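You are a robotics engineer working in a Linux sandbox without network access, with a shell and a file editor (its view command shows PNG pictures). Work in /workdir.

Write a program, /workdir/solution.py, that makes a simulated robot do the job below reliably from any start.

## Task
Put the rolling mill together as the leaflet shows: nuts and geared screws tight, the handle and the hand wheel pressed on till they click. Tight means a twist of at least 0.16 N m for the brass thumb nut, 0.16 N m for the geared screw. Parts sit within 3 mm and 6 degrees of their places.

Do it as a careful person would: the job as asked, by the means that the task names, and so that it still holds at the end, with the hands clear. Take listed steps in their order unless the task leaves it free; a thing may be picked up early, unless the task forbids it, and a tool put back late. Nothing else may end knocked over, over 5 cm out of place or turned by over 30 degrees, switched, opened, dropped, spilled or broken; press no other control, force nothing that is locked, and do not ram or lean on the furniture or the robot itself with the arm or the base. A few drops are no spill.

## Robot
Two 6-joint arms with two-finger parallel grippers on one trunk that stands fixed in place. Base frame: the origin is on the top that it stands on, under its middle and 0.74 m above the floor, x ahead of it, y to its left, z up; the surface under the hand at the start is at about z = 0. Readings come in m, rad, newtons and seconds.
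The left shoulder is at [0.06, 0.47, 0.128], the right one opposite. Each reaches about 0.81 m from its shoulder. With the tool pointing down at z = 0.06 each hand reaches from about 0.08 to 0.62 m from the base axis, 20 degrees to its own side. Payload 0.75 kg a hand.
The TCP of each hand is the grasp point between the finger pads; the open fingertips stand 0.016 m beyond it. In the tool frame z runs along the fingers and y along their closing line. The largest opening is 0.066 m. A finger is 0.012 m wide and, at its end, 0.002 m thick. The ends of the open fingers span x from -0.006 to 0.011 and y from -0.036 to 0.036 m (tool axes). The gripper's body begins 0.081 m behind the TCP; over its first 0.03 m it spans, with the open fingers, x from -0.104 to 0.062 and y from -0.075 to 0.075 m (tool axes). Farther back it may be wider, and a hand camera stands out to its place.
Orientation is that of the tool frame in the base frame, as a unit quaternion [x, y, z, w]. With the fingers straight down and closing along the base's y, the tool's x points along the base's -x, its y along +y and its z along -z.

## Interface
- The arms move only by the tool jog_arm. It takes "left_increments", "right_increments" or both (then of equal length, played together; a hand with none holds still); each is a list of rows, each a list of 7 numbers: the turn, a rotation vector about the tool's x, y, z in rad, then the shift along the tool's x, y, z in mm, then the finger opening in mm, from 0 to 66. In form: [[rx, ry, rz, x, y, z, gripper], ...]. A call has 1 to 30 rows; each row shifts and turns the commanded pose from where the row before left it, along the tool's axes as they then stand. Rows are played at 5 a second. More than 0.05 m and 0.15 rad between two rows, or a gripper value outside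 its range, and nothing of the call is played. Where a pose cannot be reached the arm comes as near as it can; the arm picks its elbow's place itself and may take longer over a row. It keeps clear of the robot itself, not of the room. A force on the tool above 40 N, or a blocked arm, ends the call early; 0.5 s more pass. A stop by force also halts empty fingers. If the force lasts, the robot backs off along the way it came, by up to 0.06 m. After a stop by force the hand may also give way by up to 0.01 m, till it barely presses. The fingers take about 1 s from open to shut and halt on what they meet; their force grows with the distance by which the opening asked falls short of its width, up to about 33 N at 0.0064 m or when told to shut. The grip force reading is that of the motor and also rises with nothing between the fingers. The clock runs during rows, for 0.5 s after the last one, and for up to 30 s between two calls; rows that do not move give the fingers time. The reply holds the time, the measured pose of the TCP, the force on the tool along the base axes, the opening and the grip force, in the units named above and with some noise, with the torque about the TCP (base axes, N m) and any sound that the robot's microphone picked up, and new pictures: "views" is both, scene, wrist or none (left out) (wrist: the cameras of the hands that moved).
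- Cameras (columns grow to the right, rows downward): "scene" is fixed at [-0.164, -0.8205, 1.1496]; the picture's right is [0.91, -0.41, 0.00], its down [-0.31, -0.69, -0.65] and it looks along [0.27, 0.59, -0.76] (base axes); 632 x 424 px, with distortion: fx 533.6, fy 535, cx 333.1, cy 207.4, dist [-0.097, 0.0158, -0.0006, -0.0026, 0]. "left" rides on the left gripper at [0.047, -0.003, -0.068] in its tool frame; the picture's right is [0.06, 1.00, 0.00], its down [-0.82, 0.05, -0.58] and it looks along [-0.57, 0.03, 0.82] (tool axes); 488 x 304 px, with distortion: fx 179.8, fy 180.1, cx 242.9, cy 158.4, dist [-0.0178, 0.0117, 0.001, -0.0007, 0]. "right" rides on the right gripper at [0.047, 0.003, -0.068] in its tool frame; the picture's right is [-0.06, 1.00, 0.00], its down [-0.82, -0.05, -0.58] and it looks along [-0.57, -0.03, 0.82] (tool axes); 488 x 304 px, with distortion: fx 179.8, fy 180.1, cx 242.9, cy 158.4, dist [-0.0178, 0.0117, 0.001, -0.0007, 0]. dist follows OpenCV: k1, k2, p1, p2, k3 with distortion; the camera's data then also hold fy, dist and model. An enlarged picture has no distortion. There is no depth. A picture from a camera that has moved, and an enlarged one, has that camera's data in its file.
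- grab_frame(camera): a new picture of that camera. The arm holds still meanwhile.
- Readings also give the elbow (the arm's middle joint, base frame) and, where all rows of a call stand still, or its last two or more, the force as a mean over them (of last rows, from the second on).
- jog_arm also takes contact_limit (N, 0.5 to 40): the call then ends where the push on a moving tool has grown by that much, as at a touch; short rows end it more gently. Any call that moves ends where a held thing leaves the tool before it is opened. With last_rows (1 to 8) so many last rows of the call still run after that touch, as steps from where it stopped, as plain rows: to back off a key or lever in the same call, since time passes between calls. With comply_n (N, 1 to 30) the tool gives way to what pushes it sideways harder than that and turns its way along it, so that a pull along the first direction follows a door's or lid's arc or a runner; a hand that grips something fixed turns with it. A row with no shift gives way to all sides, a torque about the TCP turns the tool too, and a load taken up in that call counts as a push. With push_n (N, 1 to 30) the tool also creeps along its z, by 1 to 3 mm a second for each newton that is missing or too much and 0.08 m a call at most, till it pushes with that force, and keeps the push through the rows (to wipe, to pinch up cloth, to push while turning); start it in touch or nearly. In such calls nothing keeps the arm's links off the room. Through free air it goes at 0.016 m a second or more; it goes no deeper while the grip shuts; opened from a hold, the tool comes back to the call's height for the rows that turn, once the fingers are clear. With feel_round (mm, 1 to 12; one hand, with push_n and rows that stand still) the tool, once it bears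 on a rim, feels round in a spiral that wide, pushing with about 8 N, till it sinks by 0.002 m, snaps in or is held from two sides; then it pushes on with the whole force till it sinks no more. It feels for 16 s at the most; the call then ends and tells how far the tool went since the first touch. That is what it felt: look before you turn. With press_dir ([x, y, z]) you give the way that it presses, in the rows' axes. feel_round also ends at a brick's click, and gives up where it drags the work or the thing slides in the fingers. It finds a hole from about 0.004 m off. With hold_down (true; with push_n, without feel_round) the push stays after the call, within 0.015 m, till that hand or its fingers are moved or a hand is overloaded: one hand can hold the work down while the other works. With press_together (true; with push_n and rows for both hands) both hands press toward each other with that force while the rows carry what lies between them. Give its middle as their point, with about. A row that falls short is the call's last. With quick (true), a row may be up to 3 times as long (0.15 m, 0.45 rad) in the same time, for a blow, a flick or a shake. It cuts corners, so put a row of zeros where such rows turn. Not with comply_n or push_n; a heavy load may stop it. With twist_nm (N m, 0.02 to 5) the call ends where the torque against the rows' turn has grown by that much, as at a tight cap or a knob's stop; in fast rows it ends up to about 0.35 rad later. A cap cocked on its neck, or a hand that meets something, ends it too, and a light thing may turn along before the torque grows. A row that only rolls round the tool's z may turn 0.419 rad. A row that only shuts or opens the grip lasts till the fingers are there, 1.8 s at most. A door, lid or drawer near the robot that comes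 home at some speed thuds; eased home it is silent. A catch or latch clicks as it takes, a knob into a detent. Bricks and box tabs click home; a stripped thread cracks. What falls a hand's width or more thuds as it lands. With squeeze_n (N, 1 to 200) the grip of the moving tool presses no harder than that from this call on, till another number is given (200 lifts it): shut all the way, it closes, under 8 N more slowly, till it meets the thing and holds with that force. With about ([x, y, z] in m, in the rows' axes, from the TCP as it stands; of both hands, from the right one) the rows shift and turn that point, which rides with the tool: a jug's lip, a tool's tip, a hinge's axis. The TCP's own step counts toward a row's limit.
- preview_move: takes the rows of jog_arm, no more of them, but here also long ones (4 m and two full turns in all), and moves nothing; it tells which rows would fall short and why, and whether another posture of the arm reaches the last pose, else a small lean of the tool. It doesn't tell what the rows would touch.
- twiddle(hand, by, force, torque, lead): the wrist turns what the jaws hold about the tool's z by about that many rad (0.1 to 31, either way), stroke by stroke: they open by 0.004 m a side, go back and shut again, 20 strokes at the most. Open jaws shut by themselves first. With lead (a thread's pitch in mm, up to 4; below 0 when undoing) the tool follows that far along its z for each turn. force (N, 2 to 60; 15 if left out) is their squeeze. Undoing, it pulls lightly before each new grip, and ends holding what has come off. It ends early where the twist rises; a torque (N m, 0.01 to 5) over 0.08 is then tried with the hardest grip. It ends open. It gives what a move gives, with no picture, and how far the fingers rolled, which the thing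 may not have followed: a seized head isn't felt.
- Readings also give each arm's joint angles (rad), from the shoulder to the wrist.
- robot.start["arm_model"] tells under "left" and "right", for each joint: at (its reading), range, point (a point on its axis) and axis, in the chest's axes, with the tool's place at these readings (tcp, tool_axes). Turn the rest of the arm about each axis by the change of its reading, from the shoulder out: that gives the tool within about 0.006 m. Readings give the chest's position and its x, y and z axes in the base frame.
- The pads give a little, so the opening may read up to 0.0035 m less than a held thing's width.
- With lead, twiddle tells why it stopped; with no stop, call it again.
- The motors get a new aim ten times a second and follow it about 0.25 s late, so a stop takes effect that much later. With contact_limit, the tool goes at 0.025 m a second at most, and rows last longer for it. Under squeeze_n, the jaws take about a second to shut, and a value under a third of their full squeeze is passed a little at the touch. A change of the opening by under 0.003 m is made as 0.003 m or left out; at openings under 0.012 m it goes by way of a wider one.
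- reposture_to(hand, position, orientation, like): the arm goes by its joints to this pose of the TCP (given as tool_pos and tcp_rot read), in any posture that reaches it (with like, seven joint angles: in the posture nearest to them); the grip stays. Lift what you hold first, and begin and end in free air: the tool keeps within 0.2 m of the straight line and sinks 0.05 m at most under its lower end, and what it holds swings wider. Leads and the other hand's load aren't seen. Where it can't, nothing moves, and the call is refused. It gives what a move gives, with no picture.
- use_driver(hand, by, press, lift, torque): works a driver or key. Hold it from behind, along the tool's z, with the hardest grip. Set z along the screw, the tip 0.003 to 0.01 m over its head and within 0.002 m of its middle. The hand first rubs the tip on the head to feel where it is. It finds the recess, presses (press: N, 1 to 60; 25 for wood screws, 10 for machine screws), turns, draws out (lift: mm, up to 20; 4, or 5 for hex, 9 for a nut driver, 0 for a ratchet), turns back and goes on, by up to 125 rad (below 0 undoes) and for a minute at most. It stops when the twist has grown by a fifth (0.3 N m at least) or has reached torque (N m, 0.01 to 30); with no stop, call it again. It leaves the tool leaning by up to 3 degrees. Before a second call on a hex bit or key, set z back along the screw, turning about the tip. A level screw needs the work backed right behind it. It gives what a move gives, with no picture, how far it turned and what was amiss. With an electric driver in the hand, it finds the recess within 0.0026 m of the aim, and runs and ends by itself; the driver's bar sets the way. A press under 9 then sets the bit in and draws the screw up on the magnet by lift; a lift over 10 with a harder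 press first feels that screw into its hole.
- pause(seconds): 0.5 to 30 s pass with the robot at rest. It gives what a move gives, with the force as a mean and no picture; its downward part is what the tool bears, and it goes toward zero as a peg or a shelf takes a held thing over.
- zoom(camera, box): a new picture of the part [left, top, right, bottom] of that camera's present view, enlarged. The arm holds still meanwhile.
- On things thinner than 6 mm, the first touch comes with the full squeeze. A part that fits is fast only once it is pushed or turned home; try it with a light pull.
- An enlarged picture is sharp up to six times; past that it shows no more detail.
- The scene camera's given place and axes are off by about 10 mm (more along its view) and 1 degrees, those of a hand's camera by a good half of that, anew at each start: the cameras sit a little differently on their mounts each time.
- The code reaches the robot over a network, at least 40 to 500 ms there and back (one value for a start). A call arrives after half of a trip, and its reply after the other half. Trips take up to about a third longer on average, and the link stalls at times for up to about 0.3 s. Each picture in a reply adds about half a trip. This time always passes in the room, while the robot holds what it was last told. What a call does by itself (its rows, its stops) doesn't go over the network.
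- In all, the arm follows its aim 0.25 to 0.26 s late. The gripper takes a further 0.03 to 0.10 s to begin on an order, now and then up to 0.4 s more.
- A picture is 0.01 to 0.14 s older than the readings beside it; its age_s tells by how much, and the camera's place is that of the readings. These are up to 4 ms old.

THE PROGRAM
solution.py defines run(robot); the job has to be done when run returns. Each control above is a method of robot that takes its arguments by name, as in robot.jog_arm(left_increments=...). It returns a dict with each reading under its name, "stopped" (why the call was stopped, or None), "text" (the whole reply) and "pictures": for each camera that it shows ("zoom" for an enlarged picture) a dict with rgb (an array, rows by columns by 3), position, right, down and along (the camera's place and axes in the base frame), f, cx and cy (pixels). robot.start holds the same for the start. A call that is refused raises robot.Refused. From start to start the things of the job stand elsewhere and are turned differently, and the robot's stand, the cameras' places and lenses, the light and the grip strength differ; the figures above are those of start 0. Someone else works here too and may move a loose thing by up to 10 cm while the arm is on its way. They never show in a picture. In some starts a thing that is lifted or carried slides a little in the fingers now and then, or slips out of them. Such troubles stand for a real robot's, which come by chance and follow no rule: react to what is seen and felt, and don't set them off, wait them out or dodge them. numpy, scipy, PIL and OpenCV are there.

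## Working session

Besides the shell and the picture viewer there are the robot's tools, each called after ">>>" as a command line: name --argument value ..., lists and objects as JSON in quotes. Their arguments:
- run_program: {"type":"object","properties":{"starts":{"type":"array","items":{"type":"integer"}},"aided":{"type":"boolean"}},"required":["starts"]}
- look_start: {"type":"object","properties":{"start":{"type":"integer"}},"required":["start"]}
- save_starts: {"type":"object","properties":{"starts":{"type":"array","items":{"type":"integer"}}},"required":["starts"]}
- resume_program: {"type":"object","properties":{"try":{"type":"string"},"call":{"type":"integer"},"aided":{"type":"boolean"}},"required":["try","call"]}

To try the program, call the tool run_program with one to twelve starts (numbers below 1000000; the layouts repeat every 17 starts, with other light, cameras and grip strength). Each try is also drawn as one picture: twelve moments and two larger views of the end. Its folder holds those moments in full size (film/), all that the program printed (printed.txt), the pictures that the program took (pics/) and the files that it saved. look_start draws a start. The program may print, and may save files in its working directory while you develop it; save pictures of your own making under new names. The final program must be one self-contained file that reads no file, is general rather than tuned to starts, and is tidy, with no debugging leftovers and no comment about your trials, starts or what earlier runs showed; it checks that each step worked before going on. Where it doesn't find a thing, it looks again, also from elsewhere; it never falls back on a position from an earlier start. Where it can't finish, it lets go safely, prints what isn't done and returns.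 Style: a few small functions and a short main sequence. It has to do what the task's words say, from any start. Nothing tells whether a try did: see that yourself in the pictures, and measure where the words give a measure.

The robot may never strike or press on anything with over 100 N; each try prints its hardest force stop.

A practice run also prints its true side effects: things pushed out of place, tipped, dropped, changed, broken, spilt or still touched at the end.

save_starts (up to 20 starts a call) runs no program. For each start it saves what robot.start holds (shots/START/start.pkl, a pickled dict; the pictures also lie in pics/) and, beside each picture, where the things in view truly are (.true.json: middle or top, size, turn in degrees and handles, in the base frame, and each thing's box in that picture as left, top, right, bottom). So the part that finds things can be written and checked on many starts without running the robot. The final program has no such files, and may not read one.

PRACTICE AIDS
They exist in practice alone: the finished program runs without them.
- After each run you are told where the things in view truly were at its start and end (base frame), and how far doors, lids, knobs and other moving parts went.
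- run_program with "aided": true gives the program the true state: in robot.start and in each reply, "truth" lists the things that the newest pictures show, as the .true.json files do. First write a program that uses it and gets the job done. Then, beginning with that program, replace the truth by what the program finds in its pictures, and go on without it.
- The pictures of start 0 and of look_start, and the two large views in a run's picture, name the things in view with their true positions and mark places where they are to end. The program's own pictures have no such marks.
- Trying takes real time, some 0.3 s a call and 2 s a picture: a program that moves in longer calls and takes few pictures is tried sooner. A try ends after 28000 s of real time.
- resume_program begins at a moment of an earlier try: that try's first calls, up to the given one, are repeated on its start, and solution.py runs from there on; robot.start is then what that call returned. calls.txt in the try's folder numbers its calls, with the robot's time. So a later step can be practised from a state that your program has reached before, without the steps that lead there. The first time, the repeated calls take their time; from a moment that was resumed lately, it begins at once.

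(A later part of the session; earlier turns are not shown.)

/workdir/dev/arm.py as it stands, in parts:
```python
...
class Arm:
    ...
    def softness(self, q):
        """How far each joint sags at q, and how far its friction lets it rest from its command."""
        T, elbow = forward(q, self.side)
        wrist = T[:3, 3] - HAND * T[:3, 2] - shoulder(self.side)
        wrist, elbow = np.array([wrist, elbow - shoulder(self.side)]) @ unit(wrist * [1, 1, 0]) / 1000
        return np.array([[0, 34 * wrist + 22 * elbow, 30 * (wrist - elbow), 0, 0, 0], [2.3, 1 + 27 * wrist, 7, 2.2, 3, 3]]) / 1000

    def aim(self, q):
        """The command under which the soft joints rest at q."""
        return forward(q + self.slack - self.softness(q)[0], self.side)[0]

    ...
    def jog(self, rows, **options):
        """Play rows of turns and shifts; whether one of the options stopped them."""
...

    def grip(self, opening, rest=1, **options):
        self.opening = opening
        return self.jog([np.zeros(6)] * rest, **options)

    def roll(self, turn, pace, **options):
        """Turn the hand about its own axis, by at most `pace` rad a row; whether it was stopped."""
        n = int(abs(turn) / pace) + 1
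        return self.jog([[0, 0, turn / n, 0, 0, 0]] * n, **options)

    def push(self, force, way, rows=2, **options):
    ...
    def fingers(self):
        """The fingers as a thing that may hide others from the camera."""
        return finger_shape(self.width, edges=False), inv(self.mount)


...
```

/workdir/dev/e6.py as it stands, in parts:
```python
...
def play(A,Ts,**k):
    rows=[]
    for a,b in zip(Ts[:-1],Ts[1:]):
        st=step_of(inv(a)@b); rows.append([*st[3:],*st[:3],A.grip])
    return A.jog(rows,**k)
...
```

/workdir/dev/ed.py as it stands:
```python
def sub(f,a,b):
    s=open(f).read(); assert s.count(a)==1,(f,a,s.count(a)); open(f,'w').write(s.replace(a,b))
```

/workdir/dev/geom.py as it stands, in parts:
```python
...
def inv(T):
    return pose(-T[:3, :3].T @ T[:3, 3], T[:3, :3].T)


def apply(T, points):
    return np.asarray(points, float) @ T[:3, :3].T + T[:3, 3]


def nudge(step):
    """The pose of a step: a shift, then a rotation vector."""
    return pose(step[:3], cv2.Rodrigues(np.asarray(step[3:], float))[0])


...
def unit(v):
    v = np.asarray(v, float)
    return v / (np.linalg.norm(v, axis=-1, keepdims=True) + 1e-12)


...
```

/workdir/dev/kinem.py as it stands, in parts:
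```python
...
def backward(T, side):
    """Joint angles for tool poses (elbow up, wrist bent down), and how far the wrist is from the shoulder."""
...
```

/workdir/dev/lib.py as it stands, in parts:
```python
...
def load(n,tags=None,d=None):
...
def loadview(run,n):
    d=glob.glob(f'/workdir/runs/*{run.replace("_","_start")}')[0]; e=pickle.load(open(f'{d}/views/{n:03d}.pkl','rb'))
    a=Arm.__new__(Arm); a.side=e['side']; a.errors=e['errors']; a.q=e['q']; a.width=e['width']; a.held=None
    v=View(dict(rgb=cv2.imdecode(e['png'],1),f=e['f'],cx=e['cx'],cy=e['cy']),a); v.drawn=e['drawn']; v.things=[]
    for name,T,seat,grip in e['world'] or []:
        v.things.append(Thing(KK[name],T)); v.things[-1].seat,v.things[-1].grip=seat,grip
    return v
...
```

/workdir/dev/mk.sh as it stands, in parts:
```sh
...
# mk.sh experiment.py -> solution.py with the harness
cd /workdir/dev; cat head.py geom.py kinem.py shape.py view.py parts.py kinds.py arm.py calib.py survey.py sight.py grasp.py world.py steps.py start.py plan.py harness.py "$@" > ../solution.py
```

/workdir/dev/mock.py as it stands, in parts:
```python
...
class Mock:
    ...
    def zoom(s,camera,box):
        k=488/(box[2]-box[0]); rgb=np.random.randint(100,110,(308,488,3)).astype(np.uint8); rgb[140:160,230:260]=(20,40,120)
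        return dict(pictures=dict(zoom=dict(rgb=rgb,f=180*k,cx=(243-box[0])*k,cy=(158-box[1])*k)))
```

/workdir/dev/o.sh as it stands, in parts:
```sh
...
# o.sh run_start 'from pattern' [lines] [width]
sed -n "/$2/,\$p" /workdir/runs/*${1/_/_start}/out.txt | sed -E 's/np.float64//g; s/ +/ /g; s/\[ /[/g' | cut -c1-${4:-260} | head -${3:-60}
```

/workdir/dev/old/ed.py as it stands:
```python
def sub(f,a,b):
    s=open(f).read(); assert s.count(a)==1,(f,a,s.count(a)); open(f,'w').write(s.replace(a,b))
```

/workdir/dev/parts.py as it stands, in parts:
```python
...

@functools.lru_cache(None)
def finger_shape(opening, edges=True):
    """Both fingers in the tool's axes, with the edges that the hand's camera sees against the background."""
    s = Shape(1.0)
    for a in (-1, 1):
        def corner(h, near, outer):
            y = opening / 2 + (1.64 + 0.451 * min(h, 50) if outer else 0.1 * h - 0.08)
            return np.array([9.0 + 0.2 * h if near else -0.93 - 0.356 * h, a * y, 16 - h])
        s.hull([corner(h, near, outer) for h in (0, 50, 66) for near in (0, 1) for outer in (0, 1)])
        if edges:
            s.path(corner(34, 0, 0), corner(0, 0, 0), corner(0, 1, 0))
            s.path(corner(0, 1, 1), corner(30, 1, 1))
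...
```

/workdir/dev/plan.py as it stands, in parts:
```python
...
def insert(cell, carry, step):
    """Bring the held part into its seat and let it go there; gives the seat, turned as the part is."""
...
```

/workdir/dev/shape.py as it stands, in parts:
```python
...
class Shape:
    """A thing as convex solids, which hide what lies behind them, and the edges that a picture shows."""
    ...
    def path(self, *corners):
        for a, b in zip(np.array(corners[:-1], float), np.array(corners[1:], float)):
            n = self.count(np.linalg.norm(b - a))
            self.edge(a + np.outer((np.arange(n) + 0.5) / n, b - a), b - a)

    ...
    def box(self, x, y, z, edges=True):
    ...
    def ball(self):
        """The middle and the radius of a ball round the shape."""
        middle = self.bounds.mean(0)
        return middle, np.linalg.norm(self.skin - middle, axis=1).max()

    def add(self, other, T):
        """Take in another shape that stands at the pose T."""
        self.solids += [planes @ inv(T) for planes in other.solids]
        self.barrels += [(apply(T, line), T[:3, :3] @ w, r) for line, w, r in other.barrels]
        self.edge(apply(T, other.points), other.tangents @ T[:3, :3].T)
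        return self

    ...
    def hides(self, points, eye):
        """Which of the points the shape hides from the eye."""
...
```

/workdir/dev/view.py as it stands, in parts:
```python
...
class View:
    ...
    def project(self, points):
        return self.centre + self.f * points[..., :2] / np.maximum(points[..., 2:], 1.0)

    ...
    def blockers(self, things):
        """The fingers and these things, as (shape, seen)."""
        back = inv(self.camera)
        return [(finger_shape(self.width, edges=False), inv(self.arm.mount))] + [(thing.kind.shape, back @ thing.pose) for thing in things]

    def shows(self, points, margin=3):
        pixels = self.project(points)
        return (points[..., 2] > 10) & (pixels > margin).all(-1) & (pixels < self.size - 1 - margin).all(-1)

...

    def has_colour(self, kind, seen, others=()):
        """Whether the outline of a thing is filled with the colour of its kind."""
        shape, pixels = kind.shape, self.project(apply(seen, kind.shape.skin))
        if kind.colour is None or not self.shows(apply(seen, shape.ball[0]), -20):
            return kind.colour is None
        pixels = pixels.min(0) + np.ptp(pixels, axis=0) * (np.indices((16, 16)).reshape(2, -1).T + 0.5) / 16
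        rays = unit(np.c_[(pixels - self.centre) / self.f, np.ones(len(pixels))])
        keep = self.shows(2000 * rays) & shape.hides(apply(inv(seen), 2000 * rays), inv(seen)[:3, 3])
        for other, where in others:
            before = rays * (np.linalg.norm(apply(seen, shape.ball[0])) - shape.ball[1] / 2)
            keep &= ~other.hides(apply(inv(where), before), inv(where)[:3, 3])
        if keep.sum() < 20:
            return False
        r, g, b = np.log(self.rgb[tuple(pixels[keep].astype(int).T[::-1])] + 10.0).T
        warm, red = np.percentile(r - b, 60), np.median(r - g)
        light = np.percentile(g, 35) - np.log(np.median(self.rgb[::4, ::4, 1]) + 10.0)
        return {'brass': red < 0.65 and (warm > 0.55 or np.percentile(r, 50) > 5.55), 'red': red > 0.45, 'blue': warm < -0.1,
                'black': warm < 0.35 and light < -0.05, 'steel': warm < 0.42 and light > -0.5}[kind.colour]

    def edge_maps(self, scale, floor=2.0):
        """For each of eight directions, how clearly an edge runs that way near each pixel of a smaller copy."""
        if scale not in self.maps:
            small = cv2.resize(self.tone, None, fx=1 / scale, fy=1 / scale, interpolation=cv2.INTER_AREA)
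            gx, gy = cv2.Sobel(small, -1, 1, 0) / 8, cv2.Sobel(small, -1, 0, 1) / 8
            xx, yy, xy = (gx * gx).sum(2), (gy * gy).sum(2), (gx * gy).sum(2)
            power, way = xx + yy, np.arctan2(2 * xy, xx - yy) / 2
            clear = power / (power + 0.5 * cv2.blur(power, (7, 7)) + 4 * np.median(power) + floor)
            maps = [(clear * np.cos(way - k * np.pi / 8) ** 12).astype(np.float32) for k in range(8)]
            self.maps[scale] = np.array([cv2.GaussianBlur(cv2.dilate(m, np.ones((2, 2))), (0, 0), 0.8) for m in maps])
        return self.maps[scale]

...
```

```bash
cd /workdir/dev; grep -n -E "TORQUE|rolled|stroke from|over|inspect" ../runs/020_start7/out.txt | sed -E 's/np.float64//g; s/ +/ /g; s/\[ /[/g' | cut -c1-360 | sed -n 1,26p
```

```text
13:[25 40s v9] inspect 0.85 [-0.11 -0.56 1.14] 0.4
25:[44 74s v16] inspect 0.81 [0.85 -0.12 0.44] 0.3
26:[48 85s v17] over left 0.81 [-0.3 1.2 0.6 0.2 -0.3 0. ]
27:[50 89s v17] stroke from [0.4 0.3 1.2 -0.2 -0. -0.1]
28:[52 94s v17] rolled 5.29 w 46.3 46.3 twist 0.054 [-0.3 0.32 -0.6 ] [-1. 1.1 0.7]
30:[56 100s v18] stroke from [0.1 0.4 3.3 -0.1 -0. -0.4]
31:[58 107s v18] rolled 5.29 w 46.3 46.3 twist 0.065 [-0.62 0.72 -3.95] [2.3 -3.7 0.2]
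33:[64 116s v19] stroke from [0.8 -0.1 2.9 0.2 0. -0.1]
34:[66 122s v19] rolled 5.29 w 46.3 46.3 twist 0.05 [0.31 0.17 -2.27] [2.2 -3.4 -0.8]
36:[71 129s v20] stroke from [0.2 -0.2 5.5 -0.1 -0.1 -0.1]
37:[73 135s v20] rolled 5.29 w 46.3 46.3 twist 0.061 [-0.51 0.55 -4.91] [0.8 -2.2 0.3]
39:[77 140s v21] stroke from [0.7 -0.2 3.9 0.1 0.2 -0.6]
40:[79 147s v21] rolled 5.29 w 46.3 46.3 twist 0.03 [1.05 0.12 -4.58] [1.1 -1.6 -0.5]
42:[85 155s v22] stroke from [0.6 1.1 7.7 -0. -0.2 0.1]
43:[87 163s v22] rolled 5.29 w 46.3 46.3 twist 0.037 [-0.74 1.01 -7.1 ] [2.6 -4.4 0.5]
45:[93 172s v23] stroke from [-1.3 -1.1 7.7 -0. -0.2 0.1]
46:[95 177s v23] rolled 5.29 w 46.3 46.3 twist 0.055 [-0.3 1.11 -8.6 ] [0.9 -2.7 0.1]
48:[101 186s v24] stroke from [0.2 0.6 9.2 -0.2 -0.2 -0.2]
50:[103 189s v24] rolled 0.52 w 46.3 46.4 twist -0.134 [0.48 2. -7.98] [-1.9 1.7 0.2]
52:[108 194s v25] TORQUE [(0, (-0.015)), ((0.039), 0.33)] None
54:[114 201s v27] inspect 0.82 [0.13 -0.13 0.99] 0.3
67:[137 239s v34] inspect 0.82 [0.2 -0.16 -0.02] 0.3
68:[140 248s v35] over right 0.81 [0.4 -1.8 0.4 0.1 -0.3 0. ]
69:[141 251s v35] stroke from [0.3 -0.3 -0.1 0. 0.1 0.1]
70:[143 256s v35] rolled 5.29 w 46.3 46.3 twist 0.031 [-1.59 0.28 0.7 ] [1.1 2.8 -0.9]
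72:[149 265s v36] stroke from [0.6 0.9 3. -0.3 -0.1 -0.1]
```

```bash
cd /workdir/dev; pkill -f mon.txt; ls /tmp/det | wc -l; time python t12.py
```

```text
27
                       warm60 | rel warm60 | warm25 | warm25-grey | rel light | light | red | r | grey
hand wheel          78  0.08  0.36  0.59 |-0.40 -0.06  0.30 |-0.03  0.07  0.38 |-0.01  0.05  0.42 |-1.54 -1.07 -0.71 |-1.46 -1.11 -0.70 | 0.00  0.12  0.23 | 3.90  4.35  4.79 |-0.08  0.01  0.11
grooved roller      91  0.04  0.14  0.35 |-0.41 -0.34 -0.18 |-0.01  0.07  0.20 |-0.04  0.03  0.11 |-0.46 -0.10  0.22 |-0.71 -0.19  0.12 | 0.01  0.04  0.11 | 4.61  4.99  5.20 |-0.03  0.04  0.13
geared screw       107 -0.14  0.00  0.13 |-0.66 -0.24  0.00 |-0.16 -0.01  0.10 |-0.11 -0.04  0.09 |-0.92 -0.48 -0.15 |-1.09 -0.53 -0.02 |-0.08  0.00  0.06 | 4.17  4.72  5.14 |-0.09  0.03  0.12
washer             159  0.00  0.08  0.42 |-0.57 -0.42 -0.11 |-0.05  0.00  0.13 |-0.09 -0.01  0.13 |-0.11  0.26  0.47 |-0.15  0.18  0.45 |-0.02  0.01  0.12 | 5.21  5.53  5.58 |-0.09  0.03  0.12
plain roller        73  0.05  0.16  0.34 |-0.43 -0.36 -0.16 |-0.01  0.07  0.21 |-0.05  0.01  0.14 |-0.38 -0.10  0.17 |-0.40 -0.05  0.32 | 0.01  0.05  0.11 | 4.80  5.12  5.34 |-0.03  0.04  0.13
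bridge              91  0.88  1.02  1.19 | 0.47  0.73  1.13 | 0.78  0.91  1.07 | 0.74  0.91  1.04 |-0.91 -0.67 -0.48 |-0.92 -0.66 -0.42 | 0.78  0.88  1.03 | 5.01  5.43  5.57 |-0.09  0.02  0.12
gear guard          67  0.93  1.43  1.72 | 0.44  0.87  1.10 | 0.72  1.18  1.37 | 0.63  1.15  1.32 |-0.53 -0.06  0.19 |-0.49  0.03  0.34 | 0.16  0.30  0.37 | 4.83  5.33  5.58 |-0.03  0.04  0.13
tall bearing       138  0.77  1.25  1.51 | 0.37  1.07  1.31 | 0.37  0.91  1.24 | 0.32  0.89  1.20 |-0.79 -0.38  0.10 |-0.88 -0.52 -0.08 | 0.19  0.43  0.54 | 4.41  5.07  5.47 |-0.05  0.03  0.13
short bearing      115  0.59  1.23  1.41 | 0.54  1.09  1.30 | 0.27  0.90  1.16 | 0.21  0.89  1.18 |-0.80 -0.16  0.29 |-0.93 -0.40 -0.03 | 0.10  0.43  0.52 | 4.74  5.15  5.53 |-0.08  0.03  0.13
brass gear          68  0.02  0.95  1.42 |-0.09  0.68  1.29 |-0.01  0.63  1.32 |-0.10  0.61  1.22 |-0.53  0.03  0.41 |-0.71 -0.01  0.50 |-0.03  0.14  0.40 | 4.96  5.51  5.58 |-0.09  0.03  0.12
handle              55 -0.01  0.07  0.19 |-0.39  0.01  0.05 |-0.04  0.04  0.14 |-0.02  0.02  0.14 |-1.14 -0.96 -0.79 |-1.27 -1.05 -0.78 |-0.03  0.03  0.08 | 3.92  4.26  4.42 |-0.08  0.02  0.12
pressure block     112 -0.09  0.02  0.37 |-0.51 -0.08 -0.01 |-0.11  0.00  0.09 |-0.09 -0.04  0.08 |-1.17 -0.63 -0.18 |-1.24 -0.63 -0.02 |-0.05  0.01  0.10 | 3.83  4.41  5.02 |-0.07  0.03  0.13
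feed table          46 -0.07 -0.01  0.14 |-0.57 -0.13  0.01 |-0.08 -0.02  0.06 |-0.11 -0.01  0.08 |-0.19  0.24  0.40 |-0.30  0.23  0.46 |-0.05 -0.01  0.03 | 5.09  5.50  5.58 |-0.10 -0.03  0.12
thumb nut          146  0.07  0.99  1.29 |-0.13  0.91  1.23 | 0.00  0.79  1.08 |-0.04  0.76  1.07 |-0.27  0.16  0.57 |-0.59 -0.01  0.49 |-0.00  0.21  0.36 | 4.78  5.50  5.58 |-0.08  0.03  0.13
ghost pressure blo 686 -0.04  0.12  0.64 |-0.03  0.00  0.20 |-0.05  0.10  0.54 |-0.01  0.02  0.52 |-0.25  0.00  0.28 |-0.62  0.08  0.48 |-0.03  0.04  0.21 | 4.64  5.29  5.58 |-0.08  0.03  0.13
ghost short bearin 746 -0.06  0.09  0.58 |-0.03  0.00  0.34 |-0.09  0.07  0.50 |-0.02  0.01  0.47 |-0.14  0.01  0.34 |-0.76  0.09  0.47 |-0.04  0.02  0.19 | 4.56  5.26  5.58 |-0.08  0.03  0.12
ghost thumb nut    658 -0.05  0.07  0.59 |-0.05  0.00  0.26 |-0.06  0.05  0.52 |-0.02  0.01  0.49 |-0.10  0.00  0.14 |-0.24  0.05  0.45 |-0.03  0.02  0.19 | 4.70  5.25  5.58 |-0.07  0.03  0.13
real	0m25.707s
user	0m25.327s
sys	0m0.264s
```

```bash
cd /workdir/dev; cp *.py old/; cat > /tmp/e1.py <<'EOF'
import sys; sys.path.insert(0,'/workdir/dev')
from ed import sub
s=open('view.py').read()
a=s.index("    def has_colour"); b=s.index("    def edge_maps")
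s=s[:a]+'''    def has_colour(self, kind, seen, others=()):
        """Whether the outline of a thing is filled with the colour of its kind, set against what lies round it."""
        shape, pixels = kind.shape, self.project(apply(seen, kind.shape.skin))
        if kind.colour is None or not self.shows(apply(seen, shape.ball[0]), -20):
            return kind.colour is None
        pixels = pixels.min(0) + np.ptp(pixels, axis=0) * (np.indices((21, 21)).reshape(2, -1).T - 3) / 14
        rays = unit(np.c_[(pixels - self.centre) / self.f, np.ones(len(pixels))])
        shown, inside = self.shows(2000 * rays), shape.hides(apply(inv(seen), 2000 * rays), inv(seen)[:3, 3])
        for other, where in others:
            before = rays * (np.linalg.norm(apply(seen, shape.ball[0])) - shape.ball[1] / 2)
            shown &= ~other.hides(apply(inv(where), before), inv(where)[:3, 3])
        if min((shown & inside).sum(), (shown & ~inside).sum()) < 15:
            return False
        (r, g, b), around = (np.log(self.rgb[tuple(pixels[shown & where].astype(int).T[::-1])] + 10.0).T for where in (inside, ~inside))
        (cool, warm), red = np.percentile(r - b, (25, 60)), np.median(r - g)
        warmer, lighter = warm - np.median(around[0] - around[2]), np.median(g) - np.median(around[1])
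        return {'brass': red < 0.65 and (warm > 0.55 and warmer > 0.2 or np.median(r) > 5.5), 'red': red > 0.55, 'blue': warm < -0.1,
                'black': cool < 0.42 and lighter < -0.1, 'steel': cool < 0.3 and lighter > -0.6}[kind.colour]

'''+s[b:]
s=s.replace("[(finger_shape(self.width, edges=False), inv(self.arm.mount))]","[(jaw_shape(self.width), inv(self.arm.mount))]")
open('view.py','w').write(s)
sub('parts.py','''@functools.lru_cache(None)
def hand_shape''','''@functools.lru_cache(None)
def jaw_shape(opening):
    """What the hand hides from its camera: the fingers and their knuckles."""
    s = Shape().add(finger_shape(opening, edges=False), np.eye(4))
    for a in (-1, 1):
        s.box((-25, 22), (a * (opening / 2 + 4), a * (opening / 2 + 45)), (-81, -42), edges=False)
    return s


@functools.lru_cache(None)
def hand_shape''')
sub('arm.py',"return finger_shape(self.width, edges=False), inv(self.mount)","return jaw_shape(self.width), inv(self.mount)")
sub('arm.py','''    def grip(self, opening, rest=1, **options):
        self.opening = opening
        return self.jog([np.zeros(6)] * rest, **options)

    def roll(self, turn, pace, **options):
        """Turn the hand about its own axis, by at most `pace` rad a row; whether it was stopped."""
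        n = int(abs(turn) / pace) + 1
        return self.jog([[0, 0, turn / n, 0, 0, 0]] * n, **options)
''','''    def play(self, rows, **options):
        """Play rows as they are, keeping track of how far the command leads the joints; whether they were stopped."""
        command = functools.reduce(lambda T, row: T @ nudge(np.roll(row, 3)), rows, self.aim(self.q))
        stopped = self.jog(rows, **options)
        if not stopped:
            self.slack = backward(command, self.side)[0] + self.softness(self.q)[0] - self.q
        return stopped

    def grip(self, opening, rest=1, **options):
        self.opening = opening
        self.play([np.zeros(6)] * rest, **options)

    def roll(self, turn, pace, **options):
        """Turn the hand about its own axis, by at most `pace` rad a row; whether it was stopped."""
        n = int(abs(turn) / pace) + 1
        return self.play([[0, 0, turn / n, 0, 0, 0]] * n, **options)
''')
EOF
python /tmp/e1.py; python - <<'EOF'
import pickle,glob,re
f=open('/workdir/runs/020_start7/jogs.pkl','rb'); L=[]
try:
    while 1: L.append(pickle.load(f))
except EOFError: pass
for c,n,k,r in L:
    if r.get('stopped'): print(c,{a:b for a,b in k.items() if 'incr' not in a}, r['text'][:700]); print()
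EOF
```

```text
103 {'twist_nm': 0.1} time: 189.0
left_tool_pos: [0.3081, 0.0876, 0.1693]
left_tcp_rot: [-0.525, 0.85, -0.001, 0.037]
left_ft_force: [-1.9, 1.7, 0.2]
left_wrist_torque: [-0.05, -0.07, -0.14]
left_grip_width: 0.0464
left_finger_force: 8.1
left_joint angles: [1.028, 0.34, 0.0, 1.307, -0.073, 1.494, 2.138]
left_elbow: [0.141, 0.3361, 0.3911]
right_tool_pos: [0.2964, -0.4002, 0.2926]
right_tcp_rot: [0.01, 0.996, -0.009, -0.089]
right_ft_force: [0.6, 0.4, -0.4]
right_wrist_torque: [0.0, -0.03, -0.02]
right_grip_width: 0.0628
right_finger_force: 0.1
right_joint angles: [0.264, -0.239, 0.0, 1.623, 0.031, 1.934, 0.293]
right_elbow: [0.0468, -0.473, 0.434]
left joints allow a turn about the tool's z of: [5.236, -0.873]
ch

199 {'twist_nm': 0.1} time: 358.7
left_tool_pos: [0.2989, 0.4026, 0.2825]
left_tcp_rot: [-0.01, 0.996, 0.035, -0.077]
left_ft_force: [-1.3, 0.7, -0.5]
left_wrist_torque: [0.02, 0.0, 0.0]
left_grip_width: 0.0608
left_finger_force: 0.0
left_joint angles: [0.291, -0.244, 0.0, 1.662, -0.021, 1.892, 0.307]
left_elbow: [0.0459, 0.474, 0.434]
right_tool_pos: [0.3078, -0.0079, 0.1699]
right_tcp_rot: [0.998, 0.056, 0.009, -0.001]
right_ft_force: [0.9, 2.5, 2.6]
right_wrist_torque: [-0.09, 0.11, -0.23]
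right_grip_width: 0.0464
right_finger_force: 8.0
right_joint angles: [1.084, 0.627, 0.0, 0.833, -0.014, 1.672, -2.171]
right_elbow: [0.1649, -0.272, 0.3361]
right joints allow a turn about the tool's z of: [5.236, -0.873]
ch
```

View /workdir/pics/leaf.png

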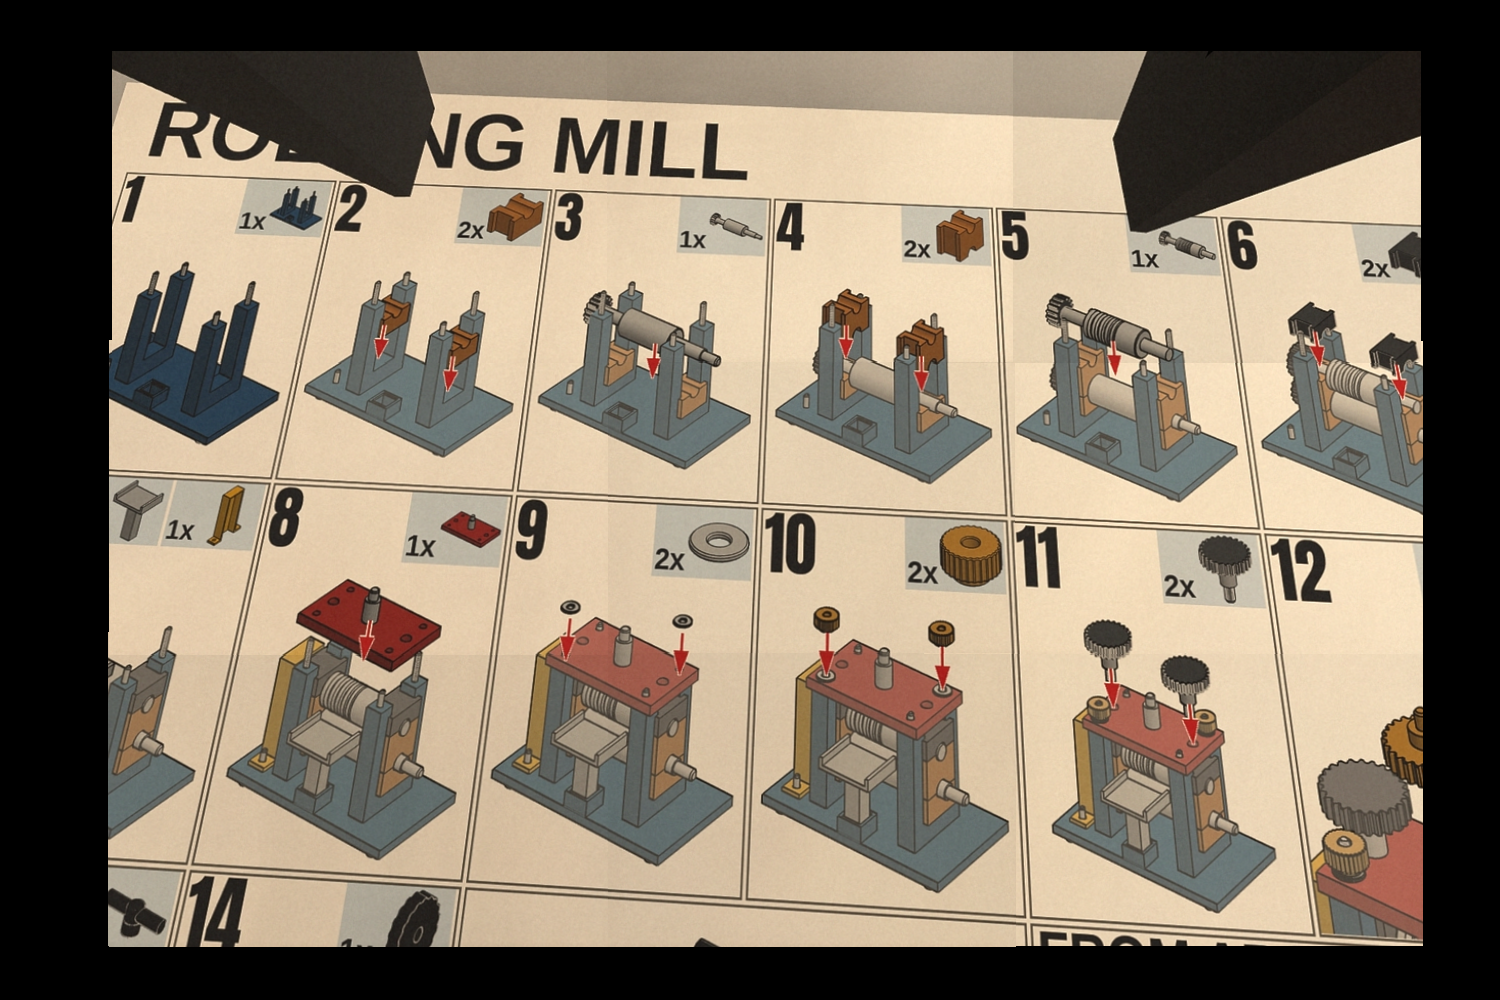

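```bash
cd /workdir/dev; cat m_leaf.py; ls ../runs | head -20; ls ../runs/00[2-5]_start0/pics | head -60
```

```text
from meas2 import *
def leaf(s,d):
    up=A([np.sin(np.radians(d.t)),0,np.cos(np.radians(d.t))]); P=lambda y,h: up*h+[0,y,d.z]
    s.path(P(-d.w,250),P(-d.w,0),P(d.w,0),P(d.w,250))
    s.path(P(-d.w+5,d.h1),P(d.w-5,d.h1))
    for y in (d.y1,d.y2,d.y3): s.path(P(y,8),P(y,d.h1-3))
    s.box((100,101),(0,1),(-5,-4),edges=False)
d=dict(t=25,w=212,z=2,h1=92,y1=-65,y2=70,y3=138)
for t in (20,28,35):
  d['t']=t;views=[];seens=[]
  for n,y,x in ((4,-10,519),(8,-16,521),(11,40,521)):
    V,F=load(n,['survey'])
    for i in (3,9):
        views.append(V[i]); seens.append(inv(V[i].camera)@shift(x,y))
  fit2(leaf,d,['z'],views,seens,pitch=4,reaches=(16,12,10,8,6,4,3,2,2),loose=2,sig=10,k=1)
002_start0
003_start0
004_start0
005_start0
006_start1
006_start2
006_start3
007_start6
008_start0
009_start0
009_start3
009_start6
010_start3
010_start5
010_start6
011_start0
011_start1
011_start10
011_start11
011_start12
../runs/002_start0/pics:
000_left.json
000_left.png
000_right.json
000_right.png
000_scene.json
000_scene.png
001_zoom.json
001_zoom.png
002_scene.json
002_scene.png
003_zoom.json
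003_zoom.png
004_zoom.json
004_zoom.png
005_zoom.json
005_zoom.png
006_zoom.json
006_zoom.png
007_zoom.json
007_zoom.png
008_zoom.json
008_zoom.png
009_zoom.json
009_zoom.png
010_zoom.json
010_zoom.png

../runs/003_start0/pics:
000_left.json
000_left.png
000_right.json
000_right.png
000_scene.json
000_scene.png
007_left.json
007_left.png
008_zoom.json
008_zoom.png
009_zoom.json
009_zoom.png
010_zoom.json
010_zoom.png
011_zoom.json
011_zoom.png
012_zoom.json
012_zoom.png
013_zoom.json
013_zoom.png
014_zoom.json
014_zoom.png
016_zoom.json
016_zoom.png
017_zoom.json
017_zoom.png

../runs/004_start0/pics:
000_left.json
000_left.png
000_right.json
```

```bash
cd /workdir/dev; cat > /tmp/l.py <<'EOF'
from lib import *
best=[]
for n in (1,2,6,8,10,11,12):
    for k in range(16,52):
        v=loadview(f'020_{n}',k)
        c=pickle.load(open(f'/workdir/runs/020_start{n}/cp_start.pkl','rb')); T=[t[1] for t in c['world'] if t[0]=='leaflet'][0]
        up=np.array([0.497,0,0.868]); 
        P=apply(inv(v.camera)@T,[up*h+[0,y,2] for h in (0,95) for y in (-212,212)])
        if v.shows(P).sum()>=2: best.append((v.shows(P).sum(),np.ptp(v.project(P)[:,1]),n,k,T))
best.sort(key=lambda e:(-e[0],-e[1])); ims=[]
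for _,_,n,k,T in best[:3]:
    v=loadview(f'020_{n}',k)
    h,y=np.meshgrid(np.arange(100,0,-1/3),np.arange(212,-212,-1/3),indexing='ij')
    u=v.project(apply(inv(v.camera)@T,h[...,None]*up+np.dstack([0*y,y,0*y+2]))).astype(np.float32)
    ims.append(cv2.remap(v.rgb,u[...,0],u[...,1],cv2.INTER_CUBIC))
cv2.imwrite('/workdir/pics/m.png',np.vstack(ims)[...,::-1])
EOF
python - < /tmp/l.py; cd ../runs; python - <<'EOF'
import cv2,glob,numpy as np
fs=sorted(glob.glob('003_start0/pics/*zoom.png'))+sorted(glob.glob('002_start0/pics/*zoom.png'))
ims=[cv2.resize(cv2.imread(f),(244,152)) for f in fs]
for i,f in zip(ims,fs): cv2.putText(i,f[:3]+f[-12:-9],(2,12),0,.4,(255,0,255))
while len(ims)%6: ims.append(0*ims[0])
cv2.imwrite('/workdir/pics/m0.png',np.vstack([np.hstack(ims[i:i+6]) for i in range(0,len(ims),6)]))
EOF
```

```text
(no output)
```

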